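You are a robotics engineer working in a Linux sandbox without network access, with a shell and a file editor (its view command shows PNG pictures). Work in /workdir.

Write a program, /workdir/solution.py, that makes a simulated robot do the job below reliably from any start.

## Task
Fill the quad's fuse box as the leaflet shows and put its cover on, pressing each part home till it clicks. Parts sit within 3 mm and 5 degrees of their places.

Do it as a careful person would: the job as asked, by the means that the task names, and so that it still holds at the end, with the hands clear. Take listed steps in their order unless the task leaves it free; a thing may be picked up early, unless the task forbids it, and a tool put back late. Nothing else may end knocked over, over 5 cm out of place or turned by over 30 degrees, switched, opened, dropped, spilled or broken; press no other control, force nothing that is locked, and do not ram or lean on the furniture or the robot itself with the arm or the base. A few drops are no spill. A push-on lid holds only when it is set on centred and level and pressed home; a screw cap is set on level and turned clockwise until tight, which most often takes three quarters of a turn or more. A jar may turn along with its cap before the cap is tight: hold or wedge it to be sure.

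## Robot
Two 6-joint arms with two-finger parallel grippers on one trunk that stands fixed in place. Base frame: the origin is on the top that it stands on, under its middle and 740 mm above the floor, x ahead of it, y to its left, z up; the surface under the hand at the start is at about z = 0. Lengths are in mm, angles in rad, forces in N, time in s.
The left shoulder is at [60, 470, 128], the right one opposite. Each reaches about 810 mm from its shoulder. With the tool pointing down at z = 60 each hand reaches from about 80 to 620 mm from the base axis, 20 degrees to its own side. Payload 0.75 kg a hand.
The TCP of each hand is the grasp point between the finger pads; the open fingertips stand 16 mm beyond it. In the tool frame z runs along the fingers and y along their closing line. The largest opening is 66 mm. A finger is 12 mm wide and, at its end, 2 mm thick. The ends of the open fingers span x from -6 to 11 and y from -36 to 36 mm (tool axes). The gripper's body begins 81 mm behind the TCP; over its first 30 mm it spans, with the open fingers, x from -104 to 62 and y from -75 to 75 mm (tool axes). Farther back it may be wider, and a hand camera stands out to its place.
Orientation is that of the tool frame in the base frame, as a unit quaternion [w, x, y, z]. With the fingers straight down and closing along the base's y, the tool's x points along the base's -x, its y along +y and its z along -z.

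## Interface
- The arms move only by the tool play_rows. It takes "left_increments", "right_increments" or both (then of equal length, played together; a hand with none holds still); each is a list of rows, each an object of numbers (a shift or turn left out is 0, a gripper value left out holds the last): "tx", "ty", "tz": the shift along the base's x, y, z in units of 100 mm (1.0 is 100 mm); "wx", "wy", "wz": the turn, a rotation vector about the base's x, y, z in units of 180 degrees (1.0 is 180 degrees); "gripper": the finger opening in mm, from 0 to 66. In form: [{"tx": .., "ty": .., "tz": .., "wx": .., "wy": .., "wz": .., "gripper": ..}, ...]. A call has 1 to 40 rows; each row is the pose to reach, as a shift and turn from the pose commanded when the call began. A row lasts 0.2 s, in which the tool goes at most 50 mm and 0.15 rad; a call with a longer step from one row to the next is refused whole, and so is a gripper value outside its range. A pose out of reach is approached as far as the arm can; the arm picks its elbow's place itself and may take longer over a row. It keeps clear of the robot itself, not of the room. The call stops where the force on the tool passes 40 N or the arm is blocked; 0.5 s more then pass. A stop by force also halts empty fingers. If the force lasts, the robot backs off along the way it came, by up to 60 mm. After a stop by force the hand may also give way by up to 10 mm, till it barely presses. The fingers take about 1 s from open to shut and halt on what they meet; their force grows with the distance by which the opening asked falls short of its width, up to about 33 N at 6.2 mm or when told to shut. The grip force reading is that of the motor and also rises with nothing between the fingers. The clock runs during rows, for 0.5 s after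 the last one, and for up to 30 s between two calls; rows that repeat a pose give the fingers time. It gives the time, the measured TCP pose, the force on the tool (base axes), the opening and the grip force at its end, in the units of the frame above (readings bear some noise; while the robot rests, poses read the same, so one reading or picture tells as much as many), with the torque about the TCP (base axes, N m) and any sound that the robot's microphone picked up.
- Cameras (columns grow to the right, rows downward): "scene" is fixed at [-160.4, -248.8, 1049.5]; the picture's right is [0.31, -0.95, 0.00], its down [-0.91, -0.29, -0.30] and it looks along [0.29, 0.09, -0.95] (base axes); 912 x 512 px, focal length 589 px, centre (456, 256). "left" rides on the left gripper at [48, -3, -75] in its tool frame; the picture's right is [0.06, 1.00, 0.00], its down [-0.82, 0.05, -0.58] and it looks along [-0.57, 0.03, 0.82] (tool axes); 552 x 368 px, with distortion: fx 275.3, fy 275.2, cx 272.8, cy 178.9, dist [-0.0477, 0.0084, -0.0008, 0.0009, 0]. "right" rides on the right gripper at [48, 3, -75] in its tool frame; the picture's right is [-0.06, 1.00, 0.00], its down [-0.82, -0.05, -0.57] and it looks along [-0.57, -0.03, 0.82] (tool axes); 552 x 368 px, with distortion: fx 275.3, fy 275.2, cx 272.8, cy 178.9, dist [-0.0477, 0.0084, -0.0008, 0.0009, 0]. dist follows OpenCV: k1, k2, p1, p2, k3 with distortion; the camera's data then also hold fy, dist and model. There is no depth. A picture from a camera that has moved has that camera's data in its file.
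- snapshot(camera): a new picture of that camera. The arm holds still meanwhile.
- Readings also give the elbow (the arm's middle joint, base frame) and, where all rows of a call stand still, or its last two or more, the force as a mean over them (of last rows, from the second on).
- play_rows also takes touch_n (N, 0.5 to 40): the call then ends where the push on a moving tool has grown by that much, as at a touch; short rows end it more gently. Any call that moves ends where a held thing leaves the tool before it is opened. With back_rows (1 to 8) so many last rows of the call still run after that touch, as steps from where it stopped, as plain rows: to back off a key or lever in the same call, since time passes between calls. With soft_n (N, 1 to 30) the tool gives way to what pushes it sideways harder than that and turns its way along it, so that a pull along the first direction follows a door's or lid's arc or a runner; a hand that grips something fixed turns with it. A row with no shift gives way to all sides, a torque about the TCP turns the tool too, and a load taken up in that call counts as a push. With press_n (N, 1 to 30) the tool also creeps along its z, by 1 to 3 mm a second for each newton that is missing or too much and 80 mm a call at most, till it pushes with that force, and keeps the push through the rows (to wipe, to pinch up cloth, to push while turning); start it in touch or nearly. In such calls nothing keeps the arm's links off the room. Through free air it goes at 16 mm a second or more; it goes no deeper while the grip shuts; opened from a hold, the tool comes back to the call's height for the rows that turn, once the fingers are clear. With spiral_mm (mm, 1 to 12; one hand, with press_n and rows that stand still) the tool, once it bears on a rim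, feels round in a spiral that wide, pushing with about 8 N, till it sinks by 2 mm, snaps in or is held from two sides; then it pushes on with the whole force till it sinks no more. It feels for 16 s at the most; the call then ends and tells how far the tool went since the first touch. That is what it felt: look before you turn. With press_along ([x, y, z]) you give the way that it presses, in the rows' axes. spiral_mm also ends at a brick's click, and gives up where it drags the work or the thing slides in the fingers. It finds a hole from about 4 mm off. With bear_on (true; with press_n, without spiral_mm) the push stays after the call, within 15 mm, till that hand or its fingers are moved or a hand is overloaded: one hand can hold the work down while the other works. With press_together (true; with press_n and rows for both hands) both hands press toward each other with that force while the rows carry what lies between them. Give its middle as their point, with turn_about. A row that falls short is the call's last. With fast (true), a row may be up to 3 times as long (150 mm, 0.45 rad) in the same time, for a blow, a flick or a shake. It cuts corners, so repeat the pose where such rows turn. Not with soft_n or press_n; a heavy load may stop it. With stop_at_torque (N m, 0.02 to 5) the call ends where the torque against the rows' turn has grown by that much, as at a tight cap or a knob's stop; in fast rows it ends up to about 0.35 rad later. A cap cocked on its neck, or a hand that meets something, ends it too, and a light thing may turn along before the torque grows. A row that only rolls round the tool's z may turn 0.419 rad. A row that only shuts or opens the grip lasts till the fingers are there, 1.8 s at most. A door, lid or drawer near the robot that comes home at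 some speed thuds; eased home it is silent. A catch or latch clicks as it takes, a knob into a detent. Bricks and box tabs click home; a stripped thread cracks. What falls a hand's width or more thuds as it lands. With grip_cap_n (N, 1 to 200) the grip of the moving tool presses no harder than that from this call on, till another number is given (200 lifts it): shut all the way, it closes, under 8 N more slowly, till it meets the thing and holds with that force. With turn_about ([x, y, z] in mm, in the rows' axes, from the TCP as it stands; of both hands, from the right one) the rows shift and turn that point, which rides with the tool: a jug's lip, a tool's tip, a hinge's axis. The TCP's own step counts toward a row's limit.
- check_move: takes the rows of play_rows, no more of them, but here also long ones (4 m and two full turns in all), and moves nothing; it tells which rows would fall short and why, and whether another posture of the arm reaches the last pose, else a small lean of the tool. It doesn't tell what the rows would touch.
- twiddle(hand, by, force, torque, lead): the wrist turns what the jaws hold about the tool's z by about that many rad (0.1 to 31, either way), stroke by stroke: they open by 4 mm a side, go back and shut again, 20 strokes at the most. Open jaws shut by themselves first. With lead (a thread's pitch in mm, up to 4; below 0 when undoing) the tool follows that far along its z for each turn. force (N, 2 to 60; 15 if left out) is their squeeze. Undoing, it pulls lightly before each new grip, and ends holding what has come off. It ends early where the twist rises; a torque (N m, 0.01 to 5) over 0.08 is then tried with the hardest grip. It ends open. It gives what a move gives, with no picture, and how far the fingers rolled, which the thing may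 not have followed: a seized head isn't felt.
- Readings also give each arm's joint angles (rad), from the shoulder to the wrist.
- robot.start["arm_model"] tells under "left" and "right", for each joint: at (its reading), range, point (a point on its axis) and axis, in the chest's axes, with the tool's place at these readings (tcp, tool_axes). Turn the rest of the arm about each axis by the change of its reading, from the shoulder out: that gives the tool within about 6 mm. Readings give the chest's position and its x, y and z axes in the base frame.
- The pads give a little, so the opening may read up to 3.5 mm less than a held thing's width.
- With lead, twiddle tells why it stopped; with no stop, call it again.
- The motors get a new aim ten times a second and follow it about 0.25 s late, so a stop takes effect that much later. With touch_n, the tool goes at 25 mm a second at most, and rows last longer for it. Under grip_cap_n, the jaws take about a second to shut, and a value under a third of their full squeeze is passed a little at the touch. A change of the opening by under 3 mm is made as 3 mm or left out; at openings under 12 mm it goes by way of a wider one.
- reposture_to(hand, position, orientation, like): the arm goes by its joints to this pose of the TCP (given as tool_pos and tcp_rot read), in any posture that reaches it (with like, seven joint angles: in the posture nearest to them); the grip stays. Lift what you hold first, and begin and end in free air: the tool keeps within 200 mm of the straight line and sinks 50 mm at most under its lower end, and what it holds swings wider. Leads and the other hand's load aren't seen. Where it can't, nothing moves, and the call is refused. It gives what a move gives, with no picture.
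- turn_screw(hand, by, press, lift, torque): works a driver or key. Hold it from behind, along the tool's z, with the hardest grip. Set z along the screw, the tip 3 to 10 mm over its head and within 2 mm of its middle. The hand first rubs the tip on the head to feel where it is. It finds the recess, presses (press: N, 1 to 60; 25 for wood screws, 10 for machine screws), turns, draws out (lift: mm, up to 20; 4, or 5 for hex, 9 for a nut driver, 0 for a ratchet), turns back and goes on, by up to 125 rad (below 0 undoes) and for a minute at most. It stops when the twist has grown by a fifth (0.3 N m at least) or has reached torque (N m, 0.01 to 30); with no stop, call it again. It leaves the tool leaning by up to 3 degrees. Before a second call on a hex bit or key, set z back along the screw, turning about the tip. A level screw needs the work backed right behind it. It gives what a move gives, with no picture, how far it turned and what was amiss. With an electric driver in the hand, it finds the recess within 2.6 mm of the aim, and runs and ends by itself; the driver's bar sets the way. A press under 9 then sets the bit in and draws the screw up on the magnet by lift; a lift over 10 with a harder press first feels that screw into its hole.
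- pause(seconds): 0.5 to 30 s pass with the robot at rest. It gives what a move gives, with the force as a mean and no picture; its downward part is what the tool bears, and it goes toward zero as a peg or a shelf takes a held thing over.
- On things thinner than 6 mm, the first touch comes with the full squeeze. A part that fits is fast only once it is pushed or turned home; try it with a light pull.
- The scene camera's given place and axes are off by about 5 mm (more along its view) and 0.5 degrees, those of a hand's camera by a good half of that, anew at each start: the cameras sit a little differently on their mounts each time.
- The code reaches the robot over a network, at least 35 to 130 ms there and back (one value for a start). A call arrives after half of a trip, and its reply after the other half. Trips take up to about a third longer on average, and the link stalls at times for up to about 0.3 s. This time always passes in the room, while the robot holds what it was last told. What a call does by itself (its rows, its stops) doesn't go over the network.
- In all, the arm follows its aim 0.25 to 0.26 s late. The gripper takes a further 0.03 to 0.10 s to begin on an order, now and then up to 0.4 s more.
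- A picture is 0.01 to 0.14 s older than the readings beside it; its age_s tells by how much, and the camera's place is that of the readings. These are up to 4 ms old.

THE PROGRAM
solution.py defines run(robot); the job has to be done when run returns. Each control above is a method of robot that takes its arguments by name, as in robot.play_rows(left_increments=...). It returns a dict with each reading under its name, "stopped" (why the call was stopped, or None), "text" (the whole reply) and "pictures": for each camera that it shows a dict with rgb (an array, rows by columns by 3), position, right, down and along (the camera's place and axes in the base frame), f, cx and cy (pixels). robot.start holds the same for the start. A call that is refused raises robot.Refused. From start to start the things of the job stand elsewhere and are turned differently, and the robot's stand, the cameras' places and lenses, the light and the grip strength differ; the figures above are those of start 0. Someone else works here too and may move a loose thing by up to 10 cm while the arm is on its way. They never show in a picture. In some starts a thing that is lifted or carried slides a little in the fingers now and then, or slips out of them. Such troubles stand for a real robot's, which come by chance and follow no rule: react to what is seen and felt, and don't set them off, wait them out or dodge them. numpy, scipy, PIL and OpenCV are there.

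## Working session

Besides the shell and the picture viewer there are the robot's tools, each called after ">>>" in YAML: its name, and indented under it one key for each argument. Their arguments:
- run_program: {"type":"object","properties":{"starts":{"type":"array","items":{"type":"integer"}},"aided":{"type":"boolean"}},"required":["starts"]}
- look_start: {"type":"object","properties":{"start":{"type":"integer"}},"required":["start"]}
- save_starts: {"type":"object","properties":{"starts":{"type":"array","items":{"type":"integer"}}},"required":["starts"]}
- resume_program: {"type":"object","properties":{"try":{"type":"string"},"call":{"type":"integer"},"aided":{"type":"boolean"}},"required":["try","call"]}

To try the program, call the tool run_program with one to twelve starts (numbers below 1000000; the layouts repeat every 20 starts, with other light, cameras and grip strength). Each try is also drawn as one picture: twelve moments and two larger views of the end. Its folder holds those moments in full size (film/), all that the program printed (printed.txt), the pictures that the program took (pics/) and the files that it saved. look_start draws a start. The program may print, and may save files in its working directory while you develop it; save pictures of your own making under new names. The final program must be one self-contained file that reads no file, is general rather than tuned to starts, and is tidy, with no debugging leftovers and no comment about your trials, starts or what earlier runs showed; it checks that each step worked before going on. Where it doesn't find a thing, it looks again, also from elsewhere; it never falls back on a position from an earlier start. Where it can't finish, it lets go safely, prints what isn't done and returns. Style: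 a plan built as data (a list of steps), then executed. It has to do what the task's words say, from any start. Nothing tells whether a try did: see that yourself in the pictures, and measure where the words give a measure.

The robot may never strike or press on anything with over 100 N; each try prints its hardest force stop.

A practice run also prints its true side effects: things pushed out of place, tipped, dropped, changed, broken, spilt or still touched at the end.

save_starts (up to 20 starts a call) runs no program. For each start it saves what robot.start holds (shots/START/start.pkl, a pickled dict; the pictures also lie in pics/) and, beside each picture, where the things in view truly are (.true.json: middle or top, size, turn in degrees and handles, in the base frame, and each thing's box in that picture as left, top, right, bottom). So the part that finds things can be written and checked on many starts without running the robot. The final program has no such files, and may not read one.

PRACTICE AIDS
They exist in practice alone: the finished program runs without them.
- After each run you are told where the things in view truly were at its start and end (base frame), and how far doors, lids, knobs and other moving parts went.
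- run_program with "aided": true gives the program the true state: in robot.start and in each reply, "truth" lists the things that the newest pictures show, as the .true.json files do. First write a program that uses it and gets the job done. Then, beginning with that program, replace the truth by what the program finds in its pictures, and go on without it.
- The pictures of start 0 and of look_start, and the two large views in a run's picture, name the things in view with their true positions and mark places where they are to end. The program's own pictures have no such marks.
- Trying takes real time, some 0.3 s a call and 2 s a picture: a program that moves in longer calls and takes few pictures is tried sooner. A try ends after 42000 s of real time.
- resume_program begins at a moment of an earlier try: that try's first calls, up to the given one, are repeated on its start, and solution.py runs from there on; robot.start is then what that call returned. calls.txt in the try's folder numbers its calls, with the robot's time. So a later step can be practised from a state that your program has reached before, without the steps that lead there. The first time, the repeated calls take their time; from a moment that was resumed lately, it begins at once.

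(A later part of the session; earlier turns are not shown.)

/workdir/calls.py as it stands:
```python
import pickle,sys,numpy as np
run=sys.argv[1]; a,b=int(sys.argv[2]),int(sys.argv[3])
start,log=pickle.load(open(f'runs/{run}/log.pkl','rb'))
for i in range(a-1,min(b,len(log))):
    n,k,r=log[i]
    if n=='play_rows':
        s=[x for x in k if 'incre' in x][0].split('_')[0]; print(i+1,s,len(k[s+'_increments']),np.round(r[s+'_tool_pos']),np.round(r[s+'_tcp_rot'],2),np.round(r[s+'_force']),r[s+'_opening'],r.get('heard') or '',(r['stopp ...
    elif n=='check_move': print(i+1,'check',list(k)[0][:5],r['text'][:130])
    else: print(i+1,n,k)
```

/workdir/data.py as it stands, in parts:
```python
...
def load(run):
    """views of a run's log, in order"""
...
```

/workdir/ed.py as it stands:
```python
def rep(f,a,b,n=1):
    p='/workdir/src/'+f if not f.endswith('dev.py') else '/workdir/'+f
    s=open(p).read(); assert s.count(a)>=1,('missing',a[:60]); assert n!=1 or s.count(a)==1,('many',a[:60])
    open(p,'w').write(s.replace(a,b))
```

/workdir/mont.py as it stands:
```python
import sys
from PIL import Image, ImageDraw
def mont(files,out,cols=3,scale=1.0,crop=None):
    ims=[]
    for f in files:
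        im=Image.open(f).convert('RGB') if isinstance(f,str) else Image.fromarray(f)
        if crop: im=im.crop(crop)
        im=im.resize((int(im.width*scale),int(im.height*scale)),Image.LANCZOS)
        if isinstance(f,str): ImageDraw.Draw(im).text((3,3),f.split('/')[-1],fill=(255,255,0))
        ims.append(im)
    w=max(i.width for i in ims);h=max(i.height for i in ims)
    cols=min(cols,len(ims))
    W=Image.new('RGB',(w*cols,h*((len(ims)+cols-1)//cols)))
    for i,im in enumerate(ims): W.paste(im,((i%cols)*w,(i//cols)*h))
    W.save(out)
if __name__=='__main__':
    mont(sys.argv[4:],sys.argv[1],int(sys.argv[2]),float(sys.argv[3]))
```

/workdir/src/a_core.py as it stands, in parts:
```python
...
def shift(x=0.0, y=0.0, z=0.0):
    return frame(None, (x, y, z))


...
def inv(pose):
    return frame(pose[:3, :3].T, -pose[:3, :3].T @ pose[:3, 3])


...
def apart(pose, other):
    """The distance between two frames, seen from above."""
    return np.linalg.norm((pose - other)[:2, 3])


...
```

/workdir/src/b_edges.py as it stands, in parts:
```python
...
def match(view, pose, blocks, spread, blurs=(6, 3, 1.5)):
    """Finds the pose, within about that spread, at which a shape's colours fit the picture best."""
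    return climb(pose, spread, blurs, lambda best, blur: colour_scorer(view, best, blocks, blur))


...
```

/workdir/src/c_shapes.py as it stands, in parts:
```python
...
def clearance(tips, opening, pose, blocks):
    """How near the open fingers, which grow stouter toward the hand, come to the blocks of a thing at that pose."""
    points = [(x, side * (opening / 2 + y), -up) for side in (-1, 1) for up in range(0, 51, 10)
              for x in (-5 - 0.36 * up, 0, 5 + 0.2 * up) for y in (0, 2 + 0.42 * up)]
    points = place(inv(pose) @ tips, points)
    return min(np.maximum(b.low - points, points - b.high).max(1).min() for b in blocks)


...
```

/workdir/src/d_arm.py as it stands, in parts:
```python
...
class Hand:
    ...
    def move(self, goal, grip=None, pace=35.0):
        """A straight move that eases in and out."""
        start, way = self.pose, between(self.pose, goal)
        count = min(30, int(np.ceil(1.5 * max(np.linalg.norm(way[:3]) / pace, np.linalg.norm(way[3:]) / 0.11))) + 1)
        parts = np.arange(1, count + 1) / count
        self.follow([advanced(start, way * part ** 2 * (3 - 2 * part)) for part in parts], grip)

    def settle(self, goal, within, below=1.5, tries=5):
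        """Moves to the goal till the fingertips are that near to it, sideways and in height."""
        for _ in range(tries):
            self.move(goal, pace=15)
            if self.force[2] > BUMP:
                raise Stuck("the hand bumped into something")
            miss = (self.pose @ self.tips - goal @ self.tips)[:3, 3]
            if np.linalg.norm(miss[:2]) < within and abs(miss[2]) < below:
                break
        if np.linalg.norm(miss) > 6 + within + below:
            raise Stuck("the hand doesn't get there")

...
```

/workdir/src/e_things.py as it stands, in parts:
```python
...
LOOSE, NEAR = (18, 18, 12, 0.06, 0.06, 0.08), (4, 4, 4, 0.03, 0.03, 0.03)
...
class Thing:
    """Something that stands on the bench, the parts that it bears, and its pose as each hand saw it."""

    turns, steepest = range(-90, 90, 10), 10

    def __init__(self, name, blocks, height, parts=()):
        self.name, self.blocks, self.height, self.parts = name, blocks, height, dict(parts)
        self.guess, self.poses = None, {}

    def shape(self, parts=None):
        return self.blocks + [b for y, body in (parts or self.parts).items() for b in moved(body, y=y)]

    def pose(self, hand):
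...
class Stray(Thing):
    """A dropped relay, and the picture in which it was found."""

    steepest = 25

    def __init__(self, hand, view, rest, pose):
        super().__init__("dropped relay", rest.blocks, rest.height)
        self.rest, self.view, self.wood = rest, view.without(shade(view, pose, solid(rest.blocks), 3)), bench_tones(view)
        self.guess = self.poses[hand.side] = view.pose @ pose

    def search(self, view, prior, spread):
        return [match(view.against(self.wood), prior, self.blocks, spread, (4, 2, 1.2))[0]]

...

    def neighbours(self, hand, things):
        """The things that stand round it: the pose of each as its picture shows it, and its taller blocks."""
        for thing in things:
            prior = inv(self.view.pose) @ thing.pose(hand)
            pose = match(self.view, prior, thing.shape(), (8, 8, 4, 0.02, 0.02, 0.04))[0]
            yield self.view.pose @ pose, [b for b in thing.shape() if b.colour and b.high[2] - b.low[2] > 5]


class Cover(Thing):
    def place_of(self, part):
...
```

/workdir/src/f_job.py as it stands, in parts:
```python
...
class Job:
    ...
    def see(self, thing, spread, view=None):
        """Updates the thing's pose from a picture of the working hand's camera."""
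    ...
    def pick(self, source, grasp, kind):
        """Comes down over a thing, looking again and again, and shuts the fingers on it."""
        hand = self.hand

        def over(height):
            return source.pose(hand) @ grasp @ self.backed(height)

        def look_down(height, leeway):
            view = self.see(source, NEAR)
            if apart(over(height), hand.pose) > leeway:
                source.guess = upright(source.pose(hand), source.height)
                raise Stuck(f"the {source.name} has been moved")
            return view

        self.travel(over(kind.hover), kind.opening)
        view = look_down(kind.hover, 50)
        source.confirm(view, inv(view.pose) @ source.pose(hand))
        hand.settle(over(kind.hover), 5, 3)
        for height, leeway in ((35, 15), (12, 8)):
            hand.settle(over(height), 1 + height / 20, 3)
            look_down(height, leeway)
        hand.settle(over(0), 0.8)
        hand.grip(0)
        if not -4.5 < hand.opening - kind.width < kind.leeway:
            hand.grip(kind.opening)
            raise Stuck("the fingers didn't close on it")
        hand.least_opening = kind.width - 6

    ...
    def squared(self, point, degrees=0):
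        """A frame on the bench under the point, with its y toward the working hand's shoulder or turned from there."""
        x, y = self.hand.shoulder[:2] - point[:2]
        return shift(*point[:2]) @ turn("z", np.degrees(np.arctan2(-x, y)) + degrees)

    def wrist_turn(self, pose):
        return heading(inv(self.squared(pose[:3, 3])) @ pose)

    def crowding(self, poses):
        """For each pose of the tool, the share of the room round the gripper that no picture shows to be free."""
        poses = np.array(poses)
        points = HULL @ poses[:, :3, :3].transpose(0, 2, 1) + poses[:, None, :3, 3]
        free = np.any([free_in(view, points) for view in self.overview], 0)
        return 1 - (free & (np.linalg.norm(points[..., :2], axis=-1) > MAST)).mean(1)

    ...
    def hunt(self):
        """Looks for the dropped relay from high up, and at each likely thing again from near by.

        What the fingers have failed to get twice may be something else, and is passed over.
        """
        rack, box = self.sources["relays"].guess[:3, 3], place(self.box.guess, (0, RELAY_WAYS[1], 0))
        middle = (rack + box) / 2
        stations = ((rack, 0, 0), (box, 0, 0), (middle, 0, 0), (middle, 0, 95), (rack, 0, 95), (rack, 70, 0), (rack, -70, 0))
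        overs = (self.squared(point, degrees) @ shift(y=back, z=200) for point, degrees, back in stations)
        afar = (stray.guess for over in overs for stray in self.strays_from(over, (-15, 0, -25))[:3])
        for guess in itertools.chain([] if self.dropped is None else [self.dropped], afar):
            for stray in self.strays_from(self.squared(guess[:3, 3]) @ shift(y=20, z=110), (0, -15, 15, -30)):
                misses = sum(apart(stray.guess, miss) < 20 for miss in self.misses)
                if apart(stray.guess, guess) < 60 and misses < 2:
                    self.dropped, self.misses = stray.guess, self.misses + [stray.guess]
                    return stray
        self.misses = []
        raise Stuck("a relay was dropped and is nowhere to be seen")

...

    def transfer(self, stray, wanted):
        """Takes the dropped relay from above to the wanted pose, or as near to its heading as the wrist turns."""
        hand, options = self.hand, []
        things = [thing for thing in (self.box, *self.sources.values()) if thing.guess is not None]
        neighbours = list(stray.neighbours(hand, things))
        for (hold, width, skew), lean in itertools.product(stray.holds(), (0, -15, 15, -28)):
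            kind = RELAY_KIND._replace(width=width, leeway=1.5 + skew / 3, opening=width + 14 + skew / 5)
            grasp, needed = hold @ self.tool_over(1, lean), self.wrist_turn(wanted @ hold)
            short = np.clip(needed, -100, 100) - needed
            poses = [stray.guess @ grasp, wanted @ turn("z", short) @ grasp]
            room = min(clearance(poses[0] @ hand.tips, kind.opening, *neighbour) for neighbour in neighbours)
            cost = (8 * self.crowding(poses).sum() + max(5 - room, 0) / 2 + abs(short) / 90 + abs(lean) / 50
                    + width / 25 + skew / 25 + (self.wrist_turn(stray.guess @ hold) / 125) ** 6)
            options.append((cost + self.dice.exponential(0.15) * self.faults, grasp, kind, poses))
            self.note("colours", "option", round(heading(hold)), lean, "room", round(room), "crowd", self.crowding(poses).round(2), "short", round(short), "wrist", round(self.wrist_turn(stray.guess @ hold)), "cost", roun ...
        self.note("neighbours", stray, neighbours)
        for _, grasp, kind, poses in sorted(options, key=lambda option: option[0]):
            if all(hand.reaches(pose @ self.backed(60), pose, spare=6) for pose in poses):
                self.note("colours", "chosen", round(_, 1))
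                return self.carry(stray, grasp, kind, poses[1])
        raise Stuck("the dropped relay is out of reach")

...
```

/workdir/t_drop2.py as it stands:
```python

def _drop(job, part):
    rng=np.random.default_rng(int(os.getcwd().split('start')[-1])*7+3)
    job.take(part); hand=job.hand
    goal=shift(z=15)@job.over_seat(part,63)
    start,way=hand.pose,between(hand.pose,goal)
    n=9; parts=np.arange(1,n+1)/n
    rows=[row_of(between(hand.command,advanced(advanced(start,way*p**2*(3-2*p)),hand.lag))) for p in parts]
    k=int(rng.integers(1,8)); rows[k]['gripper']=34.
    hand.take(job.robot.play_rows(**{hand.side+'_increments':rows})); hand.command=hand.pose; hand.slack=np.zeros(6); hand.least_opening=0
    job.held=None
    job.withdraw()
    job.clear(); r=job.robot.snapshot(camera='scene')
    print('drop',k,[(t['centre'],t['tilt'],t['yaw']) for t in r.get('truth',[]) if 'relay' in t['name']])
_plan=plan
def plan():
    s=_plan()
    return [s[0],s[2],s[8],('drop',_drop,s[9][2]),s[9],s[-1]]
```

```bash
cd /workdir; awk '$1>=8 && $1<=17' runs/035_start1102/notes.txt | cut -c1-140 | head -8; awk '$1>=78 && $1<=96' runs/035_start1104/notes.txt | cut -c1-140; python calls.py 035_start1104 86 91 | cut -c1-120; awk '$1>=130 && $1<=181' runs/035_start1085/notes.txt | grep strays | cut -c1-130; grep 'option' runs/035_start1104/notes.txt | head -48 | sort -k15 -n | awk '$5==0' | cut -c1-100
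```

```text
8 survey fuse box right (220, 250, 15) [(0.6, -13, 55)]
11 survey fuse box left (220, 50, 0) [(0.84, 142, -98), (0.55, -61, -41)]
11 survey relay rack None None [(0.85, 100, -308)]
16 see fuse box m -1.00 w 18 sl 0/18 [-0.8 -0.4 2.6 -1.4 -0.4 1.2]
16 fault the fuse box isn't where it was seen
78 see fuse box m 2.63 w 4 sl 12/12 [-1.9 0.1 0.5 -0.3 0.2 0.2]
81 see relay rack m 1.63 w 4 sl 0/0 [-2. -0.8 0.9 1.4 0.2 0.3]
84 see relay rack m 1.59 w 4 sl 0/0 [ 0.2 -0. 0. -0. 0.2 -0. ]
86 see relay rack m 1.55 w 4 sl 0/0 [-0.4 -0.4 -0.5 -0.1 -0.2 -0.1]
87 SHORT an: row 2 (row 2: the arm would meet the robot's body; short by 6.0 mm and 0.0 rad)
88 SHORT an: row 1 (row 1: the arm would meet the robot's body; short by 7.0 mm and 0.017 rad)
89 SHORT an: row 1 (row 1: the arm would meet the robot's body; short by 7.0 mm and 0.017 rad)
90 SHORT an: row 1 (row 1: the arm would meet the robot's body; short by 7.0 mm and 0.017 rad)
91 SHORT an: row 1 (row 1: the arm would meet the robot's body; short by 7.0 mm and 0.017 rad)
91 fault the hand doesn't get there
86 snapshot {'camera': 'right'}
87 right 3 [  99. -332.   49.] [-0.02  0.72 -0.7  -0.02] [0. 0. 2.] 41.9  
88 right 2 [  99. -332.   49.] [-0.02  0.72 -0.7  -0.02] [-0. -1.  2.] 41.9  
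89 right 2 [  99. -332.   49.] [-0.02  0.72 -0.7  -0.02] [ 1. -1.  4.] 41.9  
90 right 2 [  99. -332.   49.] [-0.02  0.72 -0.7  -0.02] [1. 0. 2.] 41.9  
91 right 2 [  99. -332.   49.] [-0.02  0.72 -0.7  -0.02] [ 0. -0.  2.] 41.9  
144 strays [ 111. -264. 198.] [('H', 157, -105, -11, -161, 5)] []
148 strays [ 195. -328. 294.] [] []
152 strays [ 222. -184. 293.] [('R', 248, 130, 7, -15, 25)] []
160 strays [ 207. -259. 294.] [] []
164 strays [ 152. -335. 293.] [] []
168 strays [ 128. -397. 294.] [] []
172 strays [ 216. -336. 294.] [] []
176 strays [ 192. -304. 294.] [('S', 194, -228, 6, -180, 4)] []
180 strays [ 161. -284. 195.] [] []
160 colours option -65 0 room -2 crowd [0.41 0.1 ] short 0 wrist -160 cost 14.3
160 colours option -115 0 room 0 crowd [0.41 0.12] short 15 wrist 150 cost 12.6
160 colours option -155 0 room 7 crowd [0.37 0.12] short 55 wrist 112 cost 7.2
160 colours option -25 0 room -3 crowd [0.38 0.07] short 0 wrist -118 cost 10.6
160 colours option -90 0 room -2 crowd [0.4 0.12] short 0 wrist 175 cost 16.5
160 colours option 0 0 room -1 crowd [0.37 0.06] short 0 wrist -93 cost 7.6
160 colours option 25 0 room 4 crowd [0.33 0.07] short 0 wrist -68 cost 5.9
160 colours option 65 0 room 0 crowd [0.29 0.08] short 0 wrist -30 cost 8.0
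160 colours option 90 0 room -2 crowd [0.3 0.09] short 0 wrist -5 cost 7.8
160 colours option 115 0 room -4 crowd [0.29 0.1 ] short -15 wrist 20 cost 10.2
160 colours option 155 0 room -2 crowd [0.32 0.1 ] short -55 wrist 62 cost 9.7
160 colours option 180 0 room 2 crowd [0.36 0.1 ] short -80 wrist 87 cost 7.2
```

```bash
cd /workdir && python mont.py v/a.png 3 0.5 $(ls runs/035_start1104/d*_nb.jpg | head -1) $(ls runs/035_start1104/d17*_see.jpg | tail -1) $(ls runs/035_start1110/d*_nb.jpg | head -1) $(ls runs/035_start1085/d1[4-7]*_strays.jpg | sed -n '2p;3p') runs/035_start1102/d016_see.jpg
```

```text
(no output)
```

View /workdir/v/a.png

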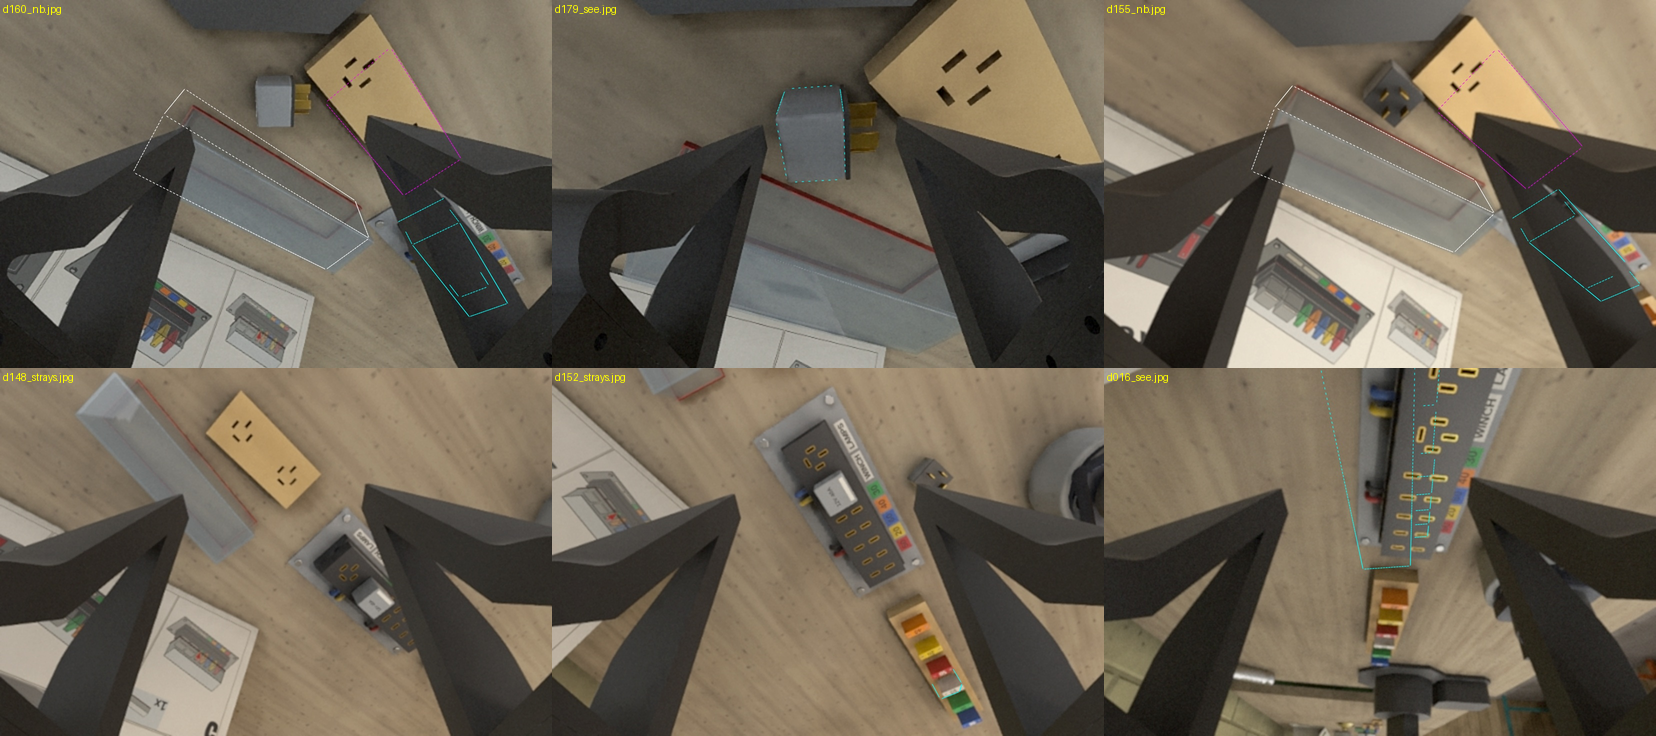

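```bash
cd /workdir && awk '$1>=100 && $1<=143' runs/035_start1085/notes.txt | grep -v 'option\|survey' | cut -c1-130 | tail -22; python - <<'EOF'
import pickle
start,log=pickle.load(open('/workdir/runs/035_start1085/log.pkl','rb'))
last=None
for i,(n,k,r) in enumerate(log[95:150],96):
    t=[(t['centre'],t['tilt']) for t in r.get('truth') or [] if 'relay' in t['name'] and abs(t['centre'][1]+129)+abs(t['centre'][0]-228)>3]
    if t and t!=last: print(i,n,t,r.get('heard')); last=t
EOF
```

```text
100 colours spot 52 [352. 0.] 173 0.024 829
104 strays [ 194. -329. 292.] [('S', 326, -247, -3, 7, 4)] [([228.0, -129.0, 40.0], 0, -90.0), ([321.0, -214.0, 14.0], 90, -82.0)]
108 strays [ 277. -287. 196.] [('S', 324, -235, -4, 7, 3), ('S', 303, -300, 1, 81, 2)] [([228.0, -129.0, 40.0], 0, -90.0), ([321.0
110 colours chosen 2.9
113 see dropped relay m 1.08 w 4 sl 0/0 [ 4.9 0.4 2.9 -0.1 0.7 0.1]
116 see dropped relay m 1.07 w 4 sl 0/0 [-0.1 2.1 0.2 0.4 -1.4 0.1]
118 see dropped relay m 1.08 w 4 sl 0/0 [ 2.3 1.1 -0.8 -0.5 -2. 0.2]
126 colours down [-1. 0.2 21.1] [ 0. -0. 1.]
127 colours down [ 0.7 0.1 19.1] [0. 0. 2.]
128 colours down [-0.4 -0.4 16.6] [-0. -0. 1.]
129 colours down [-0.5 -0.1 15.1] [ 0. -0. 1.]
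130 colours down [ 1. 0.7 12.7] [-0. 1. 1.]
131 colours down [-0.3 0. 10.5] [ 0. -0. 1.]
132 colours down [-0.9 -0.8 7.7] [ 0. -0. 1.]
133 colours down [0.1 0.4 5.9] [1. 1. 2.]
134 colours down [ 0.7 -0.1 5. ] [-2. -3. -1.]
135 colours down [0.5 0.5 2.6] [-1. -2. 0.]
136 colours down [-0.5 0.6 1. ] [ 1. -0. 8.]
137 colours down [-0.3 0.9 1.2] [-0. -1. 17.]
96 check_move [([321.0, -214.0, 14.0], 90)] None
121 play_rows [([322.0, -215.0, 14.0], 90)] None
122 play_rows [([324.0, -216.0, 102.0], 90)] None
123 play_rows [([223.0, -199.0, 132.0], 92)] None
124 play_rows [([121.0, -195.0, 96.0], 87)] None
125 play_rows [([123.0, -194.0, 39.0], 87)] None
126 play_rows [([122.0, -193.0, 36.0], 87)] None
127 play_rows [([124.0, -193.0, 34.0], 87)] None
128 play_rows [([123.0, -194.0, 31.0], 87)] None
129 play_rows [([123.0, -193.0, 30.0], 88)] None
130 play_rows [([124.0, -192.0, 28.0], 87)] None
131 play_rows [([123.0, -193.0, 25.0], 87)] None
132 play_rows [([123.0, -194.0, 22.0], 88)] None
133 play_rows [([124.0, -193.0, 21.0], 87)] None
134 play_rows [([124.0, -194.0, 20.0], 87)] None
135 play_rows [([124.0, -193.0, 17.0], 87)] None
136 play_rows [([123.0, -193.0, 16.0], 88)] None
137 play_rows [([123.0, -192.0, 16.0], 88)] None
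138 play_rows [([124.0, -191.0, 16.0], 88)] None
139 play_rows [([122.0, -199.0, 17.0], 86)] None
140 play_rows [([145.0, -95.0, 22.0], 165)] None
141 check_move [([144.0, -91.0, 23.0], 174)] None
```

```bash
cd /workdir && python calls.py 035_start1085 120 121 | cut -c1-100; python calls.py 035_start1085 139 140 | cut -c1-100; cat > /tmp/e.py <<'EOF'
from ed import rep
rep('e_things.py', '''

    def neighbours(self, hand, things):
        """The things that stand round it: the pose of each as its picture shows it, and its taller blocks."""
        for thing in things:
            prior = inv(self.view.pose) @ thing.pose(hand)
            pose = match(self.view, prior, thing.shape(), (8, 8, 4, 0.02, 0.02, 0.04))[0]
            yield self.view.pose @ pose, [b for b in thing.shape() if b.colour and b.high[2] - b.low[2] > 5]
''', '''
''')
rep('f_job.py', '''    def transfer(self, stray, wanted):
        """Takes the dropped relay from above to the wanted pose, or as near to its heading as the wrist turns."""
        hand, options = self.hand, []
        things = [thing for thing in (self.box, *self.sources.values()) if thing.guess is not None]
        neighbours = list(stray.neighbours(hand, things))
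''', '''    def neighbours(self, stray):
        """The things near a dropped relay: the pose of each, if possible from the same picture, and its taller blocks."""
        for known in (self.box, *self.sources.values()):
            if known.guess is not None and apart(known.guess, stray.guess) < 160:
                thing = copy.copy(known)
                thing.poses = {self.hand.side: known.pose(self.hand)}
                with contextlib.suppress(Lost):
                    self.see(thing, NEAR, stray.view)
                yield thing.pose(self.hand), [b for b in thing.shape() if b.colour and b.high[2] - b.low[2] > 5]

    def transfer(self, stray, wanted):
        """Takes the dropped relay from above to the wanted pose, or as near to its heading as the wrist turns.

        A grip across the pins, the wider way, comes late because they catch in the pad.
        """
        hand, options, neighbours = self.hand, [], list(self.neighbours(stray))
''')
rep('f_job.py', '''            room = min(clearance(poses[0] @ hand.tips, kind.opening, *neighbour) for neighbour in neighbours)
            cost = (8 * self.crowding(poses).sum() + max(5 - room, 0) / 2 + abs(short) / 90 + abs(lean) / 50
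                    + width / 25 + skew / 25 + (self.wrist_turn(stray.guess @ hold) / 125) ** 6)
''', '''            room = min([5] + [clearance(poses[0] @ hand.tips, kind.opening, *neighbour) for neighbour in neighbours])
            cost = (8 * self.crowding(poses).sum() - room / 2 + abs(short) / 90 + abs(lean) / 50
                    + width / 4 + skew / 25 + (self.wrist_turn(stray.guess @ hold) / 125) ** 6)
''')
rep('f_job.py', '''        overs = (self.squared(point, degrees) @ shift(y=back, z=200) for point, degrees, back in stations)
''', '''        aside = shift(*self.dice.uniform(-40, 40, 2) * (self.faults > 1))
        overs = (aside @ self.squared(point, degrees) @ shift(y=back, z=200) for point, degrees, back in stations)
''')
rep('f_job.py', "if apart(stray.guess, guess) < 60 and misses < 2:", "if apart(stray.guess, guess) < 120 and misses < 2:")
rep('d_arm.py', '''    def settle(self, goal, within, below=1.5, tries=5):''', '''    def settle(self, goal, within, below=1.5, tries=5, pace=15):''')
rep('d_arm.py', '''            self.move(goal, pace=15)
            if self.force''', '''            self.move(goal, pace=pace)
            if self.force''')
rep('f_job.py', '''            hand.settle(over(height), 1 + height / 20, 3)
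''', '''            hand.settle(over(height), 1 + height / 20, 3, pace=source.approach)
''')
rep('f_job.py', '''        hand.settle(over(0), 0.8)
''', '''        hand.settle(over(0), 0.8, pace=source.approach)
''')
rep('e_things.py', '''    turns, steepest = range(-90, 90, 10), 10
''', '''    # The headings to look for it at, the most that it may seem to lean, and the fingers' pace near it.
    turns, steepest, approach = range(-90, 90, 10), 10, 15
''')
rep('e_things.py', '''    steepest = 25
''', '''    steepest, approach = 25, 4
''')
EOF
PYTHONPATH=. python /tmp/e.py && sh build.sh t_drop2.py && sed -n '/def holds/,/^class Cover/p' src/e_things.py
```

```text
120 right 2 [ 330. -224.   22.] [ 0.14 -0.07  0.99 -0.02] [-2. -2.  1.] 50.0  
121 right 1 [ 331. -223.   22.] [ 0.14 -0.07  0.99 -0.02] [-2. -2.  1.] 35.1  
139 right 1 [ 131. -198.   27.] [-0.03  0.98 -0.13 -0.13] [0. 1. 6.] 55.0  
140 right 9 [ 159. -211.   85.] [-0.02  0.98 -0.13 -0.13] [-0.  0. -2.] 55.4  
    def holds(self):
        """Ways to take it from above: the pads' frame on it, its width there, and how far askew they meet it."""
        low, high = bounds(solid(self.blocks))
        for degrees, skew in itertools.product(QUARTERS, (0, -25, 25)):
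            axis = degrees % 180 // 90
            middle = np.eye(2)[axis] * (low + high)[axis] / 2
            yield shift(*middle, 14) @ turn("z", degrees + skew), (high - low)[axis], abs(skew)


class Cover(Thing):
```

>>> run_program:
  starts: [1104,1110,1085,1121,1123,1126,1133,1134]
  aided: true

```text
start 1104: the program ran to its end; ended at 274 s after 189 calls; force stops 0; side effects: none; picture: runs/036_start1104/film.png
truly, at the start (base frame, mm): yellow maxi fuse middle [128.0, 100.0, 23.0], turned -90.0 degrees; green maxi fuse middle [128.0, 220.0, 23.0], turned -90.0 degrees; orange maxi fuse middle [128.0, 60.0, 23.0], turned -90.0 degrees; red maxi fuse middle [128.0, 140.0, 23.0], turned -90.0 degrees; blue maxi fuse middle [128.0, 260.0, 23.0], turned -90.0 degrees; cube relay middle [103.0, -281.0, 26.0], turned -90.0 degrees; cube relay middle [103.0, -339.0, 26.0], turned -90.0 degrees; clear fuse cover middle [209.0, -307.0, 23.0], turned -77.0 degrees; fuse box leaflet middle [423.0, -333.0, 133.0], turned -78.0 degrees; white maxi fuse middle [128.0, 180.0, 23.0], turned -90.0 degrees; flashlight middle [438.0, 485.0, 22.0], turned -35.0 degrees
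truly, at the end (base frame, mm): yellow maxi fuse middle [128.0, 100.0, 23.0], turned -90.0 degrees; green maxi fuse middle [128.0, 220.0, 23.0], turned -90.0 degrees; orange maxi fuse middle [128.0, 60.0, 23.0], turned -90.0 degrees; red maxi fuse middle [128.0, 140.0, 23.0], turned -90.0 degrees; blue maxi fuse middle [128.0, 260.0, 23.0], turned -90.0 degrees; cube relay middle [128.0, -129.0, 40.0], turned -90.0 degrees; cube relay middle [128.0, -163.0, 40.0], turned -90.0 degrees; clear fuse cover middle [209.0, -307.0, 23.0], turned -77.0 degrees; fuse box leaflet middle [423.0, -333.0, 133.0], turned -78.0 degrees; flashlight middle [438.0, 485.0, 22.0], turned -35.0 degrees; white maxi fuse middle [128.0, 180.0, 23.0], turned -90.0 degrees
drop 3 [([128.0, -129.0, 40.0], 1, -90.0), ([109.0, -303.0, 37.0], 0, -93.0)]
The fuse box is filled and covered.
MB 230 cpu 85

start 1110: the program ran to its end; ended at 313 s after 199 calls; force stops 0; side effects: none; picture: runs/036_start1110/film.png
truly, at the start (base frame, mm): yellow maxi fuse middle [128.0, 100.0, 23.0], turned -90.0 degrees; green maxi fuse middle [128.0, 220.0, 23.0], turned -90.0 degrees; orange maxi fuse middle [128.0, 60.0, 23.0], turned -90.0 degrees; red maxi fuse middle [128.0, 140.0, 23.0], turned -90.0 degrees; blue maxi fuse middle [128.0, 260.0, 23.0], turned -90.0 degrees; cube relay middle [103.0, -281.0, 26.0], turned -90.0 degrees; cube relay middle [103.0, -339.0, 26.0], turned -90.0 degrees; clear fuse cover middle [187.0, -325.0, 23.0], turned -76.0 degrees; fuse box leaflet middle [375.0, -326.0, 133.0], turned -86.0 degrees; white maxi fuse middle [128.0, 180.0, 23.0], turned -90.0 degrees; flashlight middle [438.0, 485.0, 22.0], turned -35.0 degrees
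truly, at the end (base frame, mm): yellow maxi fuse middle [128.0, 100.0, 23.0], turned -90.0 degrees; green maxi fuse middle [128.0, 220.0, 23.0], turned -90.0 degrees; orange maxi fuse middle [128.0, 60.0, 23.0], turned -90.0 degrees; red maxi fuse middle [128.0, 140.0, 23.0], turned -90.0 degrees; blue maxi fuse middle [128.0, 260.0, 23.0], turned -90.0 degrees; cube relay middle [128.0, -129.0, 40.0], turned -89.0 degrees; cube relay middle [128.0, -163.0, 40.0], turned -90.0 degrees; clear fuse cover middle [187.0, -325.0, 23.0], turned -76.0 degrees; fuse box leaflet middle [375.0, -326.0, 133.0], turned -86.0 degrees; flashlight middle [438.0, 485.0, 22.0], turned -35.0 degrees; white maxi fuse middle [128.0, 180.0, 23.0], turned -90.0 degrees
31 FAULT the fuse box isn't where it was seen
drop 4 [([128.0, -129.0, 40.0], 1, -89.0), ([112.0, -280.0, 37.0], 0, -92.0)]
The fuse box is filled and covered.
MB 230 cpu 109

start 1085: the program ran to its end; ended at 563 s after 347 calls; force stops 0; side effects: none; picture: runs/036_start1085/film.png
truly, at the start (base frame, mm): yellow maxi fuse middle [228.0, 100.0, 23.0], turned -90.0 degrees; green maxi fuse middle [228.0, 220.0, 23.0], turned -90.0 degrees; orange maxi fuse middle [228.0, 60.0, 23.0], turned -90.0 degrees; red maxi fuse middle [228.0, 140.0, 23.0], turned -90.0 degrees; blue maxi fuse middle [228.0, 260.0, 23.0], turned -90.0 degrees; cube relay middle [203.0, -281.0, 26.0], turned -90.0 degrees; cube relay middle [203.0, -339.0, 26.0], turned -90.0 degrees; clear fuse cover middle [274.0, -357.0, 23.0], turned -98.0 degrees; white maxi fuse middle [228.0, 180.0, 23.0], turned -90.0 degrees; fuse box leaflet middle [502.0, -354.0, 133.0], turned -79.0 degrees
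truly, at the end (base frame, mm): yellow maxi fuse middle [228.0, 100.0, 23.0], turned -90.0 degrees; green maxi fuse middle [228.0, 220.0, 23.0], turned -90.0 degrees; orange maxi fuse middle [228.0, 60.0, 23.0], turned -90.0 degrees; red maxi fuse middle [228.0, 140.0, 23.0], turned -90.0 degrees; blue maxi fuse middle [228.0, 260.0, 23.0], turned -90.0 degrees; cube relay middle [228.0, -129.0, 41.0], turned -90.0 degrees; cube relay middle [228.0, -163.0, 40.0], turned -90.0 degrees; clear fuse cover middle [274.0, -357.0, 23.0], turned -98.0 degrees; fuse box leaflet middle [502.0, -354.0, 133.0], turned -79.0 degrees; white maxi fuse middle [228.0, 180.0, 23.0], turned -90.0 degrees; flashlight middle [538.0, 485.0, 22.0], turned -35.0 degrees
drop 4 [([228.0, -129.0, 41.0], 1, -90.0), ([250.0, -228.0, 14.0], 90, -152.0)]
197 FAULT the hand bumped into something
The fuse box is filled and covered.
MB 230 cpu 157

start 1121: the program ran to its end; ended at 462 s after 302 calls; force stops 0; side effects: none; picture: runs/036_start1121/film.png
truly, at the start (base frame, mm): yellow maxi fuse middle [128.0, 100.0, 23.0], turned -90.0 degrees; green maxi fuse middle [128.0, 220.0, 23.0], turned -90.0 degrees; orange maxi fuse middle [128.0, 60.0, 23.0], turned -90.0 degrees; red maxi fuse middle [128.0, 140.0, 23.0], turned -90.0 degrees; blue maxi fuse middle [128.0, 260.0, 23.0], turned -90.0 degrees; cube relay middle [103.0, -281.0, 26.0], turned -90.0 degrees; cube relay middle [103.0, -339.0, 26.0], turned -90.0 degrees; clear fuse cover middle [215.0, -375.0, 23.0], turned -84.0 degrees; fuse box leaflet middle [383.0, -355.0, 133.0], turned -84.0 degrees; white maxi fuse middle [128.0, 180.0, 23.0], turned -90.0 degrees; flashlight middle [438.0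, 485.0, 22.0], turned -35.0 degrees
truly, at the end (base frame, mm): yellow maxi fuse middle [128.0, 100.0, 23.0], turned -90.0 degrees; green maxi fuse middle [128.0, 220.0, 23.0], turned -90.0 degrees; orange maxi fuse middle [128.0, 60.0, 23.0], turned -90.0 degrees; red maxi fuse middle [128.0, 140.0, 23.0], turned -90.0 degrees; blue maxi fuse middle [128.0, 260.0, 23.0], turned -90.0 degrees; cube relay middle [128.0, -129.0, 40.0], turned -90.0 degrees; cube relay middle [128.0, -163.0, 40.0], turned -90.0 degrees; clear fuse cover middle [215.0, -375.0, 23.0], turned -84.0 degrees; fuse box leaflet middle [383.0, -355.0, 133.0], turned -84.0 degrees; flashlight middle [438.0, 485.0, 22.0], turned -35.0 degrees; white maxi fuse middle [128.0, 180.0, 23.0], turned -90.0 degrees
drop 7 [([128.0, -129.0, 40.0], 0, -90.0), ([107.0, -236.0, 14.0], 90, 53.0)]
The fuse box is filled and covered.
MB 230 cpu 120

start 1123: the program ran to its end; ended at 288 s after 199 calls; force stops 0; side effects: none; picture: runs/036_start1123/film.png
truly, at the start (base frame, mm): yellow maxi fuse middle [128.0, 100.0, 23.0], turned -90.0 degrees; green maxi fuse middle [128.0, 220.0, 23.0], turned -90.0 degrees; orange maxi fuse middle [128.0, 60.0, 23.0], turned -90.0 degrees; red maxi fuse middle [128.0, 140.0, 23.0], turned -90.0 degrees; blue maxi fuse middle [128.0, 260.0, 23.0], turned -90.0 degrees; cube relay middle [103.0, -281.0, 26.0], turned -90.0 degrees; cube relay middle [103.0, -339.0, 26.0], turned -90.0 degrees; clear fuse cover middle [197.0, -316.0, 23.0], turned -91.0 degrees; fuse box leaflet middle [404.0, -342.0, 133.0], turned -82.0 degrees; white maxi fuse middle [128.0, 180.0, 23.0], turned -90.0 degrees
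truly, at the end (base frame, mm): yellow maxi fuse middle [128.0, 100.0, 23.0], turned -90.0 degrees; green maxi fuse middle [128.0, 220.0, 23.0], turned -90.0 degrees; orange maxi fuse middle [128.0, 60.0, 23.0], turned -90.0 degrees; red maxi fuse middle [128.0, 140.0, 23.0], turned -90.0 degrees; blue maxi fuse middle [128.0, 260.0, 23.0], turned -90.0 degrees; cube relay middle [128.0, -129.0, 40.0], turned -90.0 degrees; cube relay middle [128.0, -163.0, 40.0], turned -90.0 degrees; clear fuse cover middle [197.0, -316.0, 23.0], turned -91.0 degrees; fuse box leaflet middle [404.0, -342.0, 133.0], turned -82.0 degrees; flashlight middle [438.0, 485.0, 22.0], turned -35.0 degrees; white maxi fuse middle [128.0, 180.0, 23.0], turned -90.0 degrees
drop 3 [([128.0, -129.0, 40.0], 0, -90.0), ([110.0, -298.0, 37.0], 0, -90.0)]
The fuse box is filled and covered.
MB 231 cpu 92

start 1126: the program ran to its end; ended at 823 s after 473 calls; force stops 1, the hardest at 46 N; side effects: none; picture: runs/036_start1126/film.png
truly, at the start (base frame, mm): yellow maxi fuse middle [128.0, 100.0, 23.0], turned -90.0 degrees; green maxi fuse middle [128.0, 220.0, 23.0], turned -90.0 degrees; orange maxi fuse middle [128.0, 60.0, 23.0], turned -90.0 degrees; red maxi fuse middle [128.0, 140.0, 23.0], turned -90.0 degrees; blue maxi fuse middle [128.0, 260.0, 23.0], turned -90.0 degrees; cube relay middle [103.0, -281.0, 26.0], turned -90.0 degrees; cube relay middle [103.0, -339.0, 26.0], turned -90.0 degrees; clear fuse cover middle [198.0, -269.0, 23.0], turned -105.0 degrees; fuse box leaflet middle [377.0, -332.0, 133.0], turned -87.0 degrees; white maxi fuse middle [128.0, 180.0, 23.0], turned -90.0 degrees; flashlight middle [438.0, 485.0, 22.0], turned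 -35.0 degrees
truly, at the end (base frame, mm): yellow maxi fuse middle [128.0, 100.0, 23.0], turned -90.0 degrees; green maxi fuse middle [128.0, 220.0, 23.0], turned -90.0 degrees; orange maxi fuse middle [128.0, 60.0, 23.0], turned -90.0 degrees; red maxi fuse middle [128.0, 140.0, 23.0], turned -90.0 degrees; blue maxi fuse middle [128.0, 260.0, 23.0], turned -90.0 degrees; cube relay middle [128.0, -129.0, 41.0], turned -89.0 degrees; cube relay middle [128.0, -163.0, 40.0], turned -90.0 degrees; clear fuse cover middle [198.0, -269.0, 23.0], turned -105.0 degrees; fuse box leaflet middle [377.0, -332.0, 133.0], turned -87.0 degrees; flashlight middle [438.0, 485.0, 22.0], turned -35.0 degrees; white maxi fuse middle [128.0, 180.0, 23.0], turned -90.0 degrees
34 FAULT the fuse box isn't where it was seen
46 FAULT the fuse box isn't where it was seen
drop 6 [([128.0, -129.0, 41.0], 2, -89.0), ([-97.0, -190.0, 14.0], 90, -54.0)]
172 FAULT stopped in row 11 (right hand): the force on the tool passed its limit at 46 N (the readings are fro
237 FAULT the dropped relay isn't where it was seen
The fuse box is filled and covered.
MB 231 cpu 343

start 1133: the program ran to its end; ended at 487 s after 312 calls; force stops 0; side effects: none; picture: runs/036_start1133/film.png
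truly, at the start (base frame, mm): yellow maxi fuse middle [128.0, 100.0, 23.0], turned -90.0 degrees; green maxi fuse middle [128.0, 220.0, 23.0], turned -90.0 degrees; orange maxi fuse middle [128.0, 60.0, 23.0], turned -90.0 degrees; red maxi fuse middle [128.0, 140.0, 23.0], turned -90.0 degrees; blue maxi fuse middle [128.0, 260.0, 23.0], turned -90.0 degrees; cube relay middle [103.0, -281.0, 26.0], turned -90.0 degrees; cube relay middle [103.0, -339.0, 26.0], turned -90.0 degrees; clear fuse cover middle [200.0, -328.0, 23.0], turned -98.0 degrees; fuse box leaflet middle [378.0, -307.0, 133.0], turned -81.0 degrees; white maxi fuse middle [128.0, 180.0, 23.0], turned -90.0 degrees; flashlight middle [438.0, 485.0, 22.0], turned -35.0 degrees
truly, at the end (base frame, mm): yellow maxi fuse middle [128.0, 100.0, 23.0], turned -90.0 degrees; green maxi fuse middle [128.0, 220.0, 23.0], turned -90.0 degrees; orange maxi fuse middle [128.0, 60.0, 23.0], turned -90.0 degrees; red maxi fuse middle [128.0, 140.0, 23.0], turned -90.0 degrees; blue maxi fuse middle [128.0, 260.0, 23.0], turned -90.0 degrees; cube relay middle [128.0, -129.0, 40.0], turned -90.0 degrees; cube relay middle [128.0, -163.0, 41.0], turned -90.0 degrees; clear fuse cover middle [200.0, -328.0, 23.0], turned -98.0 degrees; fuse box leaflet middle [378.0, -307.0, 133.0], turned -81.0 degrees; flashlight middle [438.0, 485.0, 22.0], turned -35.0 degrees; white maxi fuse middle [128.0, 180.0, 23.0], turned -90.0 degrees
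drop 5 [([128.0, -129.0, 40.0], 1, -90.0), ([70.0, -232.0, 14.0], 90, -118.0)]
The fuse box is filled and covered.
MB 230 cpu 137

start 1134: the program ran to its end; ended at 865 s after 439 calls; force stops 1, the hardest at 40 N; side effects: none; picture: runs/036_start1134/film.png
truly, at the start (base frame, mm): yellow maxi fuse middle [278.0, 50.0, 23.0], turned -90.0 degrees; green maxi fuse middle [278.0, 170.0, 23.0], turned -90.0 degrees; orange maxi fuse middle [278.0, 10.0, 23.0], turned -90.0 degrees; red maxi fuse middle [278.0, 90.0, 23.0], turned -90.0 degrees; blue maxi fuse middle [278.0, 210.0, 23.0], turned -90.0 degrees; cube relay middle [253.0, -331.0, 26.0], turned -90.0 degrees; cube relay middle [253.0, -389.0, 26.0], turned -90.0 degrees; clear fuse cover middle [323.0, -429.0, 23.0], turned -89.0 degrees; white maxi fuse middle [278.0, 130.0, 23.0], turned -90.0 degrees; fuse box leaflet middle [542.0, -398.0, 133.0], turned -88.0 degrees
truly, at the end (base frame, mm): yellow maxi fuse middle [278.0, 50.0, 23.0], turned -90.0 degrees; green maxi fuse middle [278.0, 170.0, 23.0], turned -90.0 degrees; orange maxi fuse middle [278.0, 10.0, 23.0], turned -90.0 degrees; red maxi fuse middle [278.0, 90.0, 23.0], turned -90.0 degrees; blue maxi fuse middle [278.0, 210.0, 23.0], turned -90.0 degrees; cube relay middle [278.0, -179.0, 41.0], turned -91.0 degrees; cube relay middle [278.0, -213.0, 40.0], turned -90.0 degrees; clear fuse cover middle [333.0, -429.0, 23.0], turned -92.0 degrees; fuse box leaflet middle [542.0, -398.0, 133.0], turned -88.0 degrees; white maxi fuse middle [278.0, 130.0, 23.0], turned -90.0 degrees
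drop 7 [([278.0, -179.0, 41.0], 0, -91.0), ([282.0, -363.0, 32.0], 90, 180.0)]
154 FAULT the fingers didn't close on it
171 FAULT stopped in row 11 (right hand): the force on the tool passed its limit at 40 N (the readings are fro
224 FAULT the fingers didn't close on it
251 HEARD thud
251 FAULT it slipped out of the fingers
The fuse box is filled and covered.
MB 230 cpu 324
```

```bash
cd /workdir && cp -r src src_bak036; awk '$1>=8 && $1<=52' runs/036_start1126/notes.txt | grep 'box\|fault' | cut -c1-120; awk '$1>=8 && $1<=40' runs/036_start1110/notes.txt | grep 'box\|fault' | cut -c1-120;  python mont.py v/a.png 3 0.5 runs/036_start1126/d034_see.jpg runs/036_start1126/d046_see.jpg runs/036_start1110/d031_see.jpg
```

```text
10 see fuse box m 2.63 w 18 sl 14/14 [ -4.5 -29.3 1.8 -0.8 4.3 -4.4]
28 see fuse box m 2.56 w 2.5 sl 4/4 [ 0.3 1. 1.7 0.6 -0.4 -0. ]
30 see fuse box m 2.55 w 2.5 sl 4/4 [ 1.9 0.6 -2.1 -0.3 0.6 -0.2]
32 see fuse box m 2.42 w 1 sl 4/4 [ 2.5 0.1 -0.2 0.2 0.1 -0.2]
34 see fuse box m -0.14 w 1 sl 5/5 [ 0.9 0.6 0.3 0. -0.1 -0.1]
34 see fuse box m -0.14 w 18 sl 5/5 [ 0.9 0.6 0.3 0. -0.1 -0.1]
34 fault the fuse box isn't where it was seen
40 see fuse box m 2.54 w 2.5 sl 4/4 [-4.6 1.3 0.7 0.2 0.3 0.5]
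42 see fuse box m 2.56 w 2.5 sl 4/4 [ 2.5 -1. -0.3 -0.2 -0.2 -0.3]
44 see fuse box m 2.42 w 1 sl 4/4 [ 2.1 -0.1 -0.2 0. -0.1 -0.2]
46 see fuse box m -0.14 w 1 sl 5/5 [ 0.9 0.2 0.2 0. -0.1 -0.1]
46 see fuse box m -0.14 w 18 sl 5/5 [ 0.9 0.2 0.3 0. -0.1 -0.1]
46 fault the fuse box isn't where it was seen
52 see fuse box m 2.44 w 2.5 sl 3/3 [-4.6 1. 0.4 0.2 0.3 0.5]
25 see fuse box m 2.51 w 2.5 sl 4/4 [ 1. -0.1 1.3 1. -0.3 -0.2]
27 see fuse box m 2.53 w 2.5 sl 3/3 [ 0.2 0.9 -2.2 -0.7 0.8 0.1]
29 see fuse box m 2.41 w 1 sl 4/4 [-0. 1.3 -0.5 0.4 0.4 0.1]
31 see fuse box m -0.12 w 1 sl 6/6 [ 0. -0.4 -0.1 0. -0. 0. ]
31 see fuse box m -0.12 w 18 sl 6/6 [ 0. -0.4 -0.1 0. -0. 0. ]
31 fault the fuse box isn't where it was seen
37 see fuse box m 2.54 w 2.5 sl 4/4 [ 0.2 -1.8 2. 0.1 -0.7 -0.1]
39 see fuse box m 2.52 w 2.5 sl 3/3 [-0.2 1.1 -1.7 -0.4 0.5 0. ]
```

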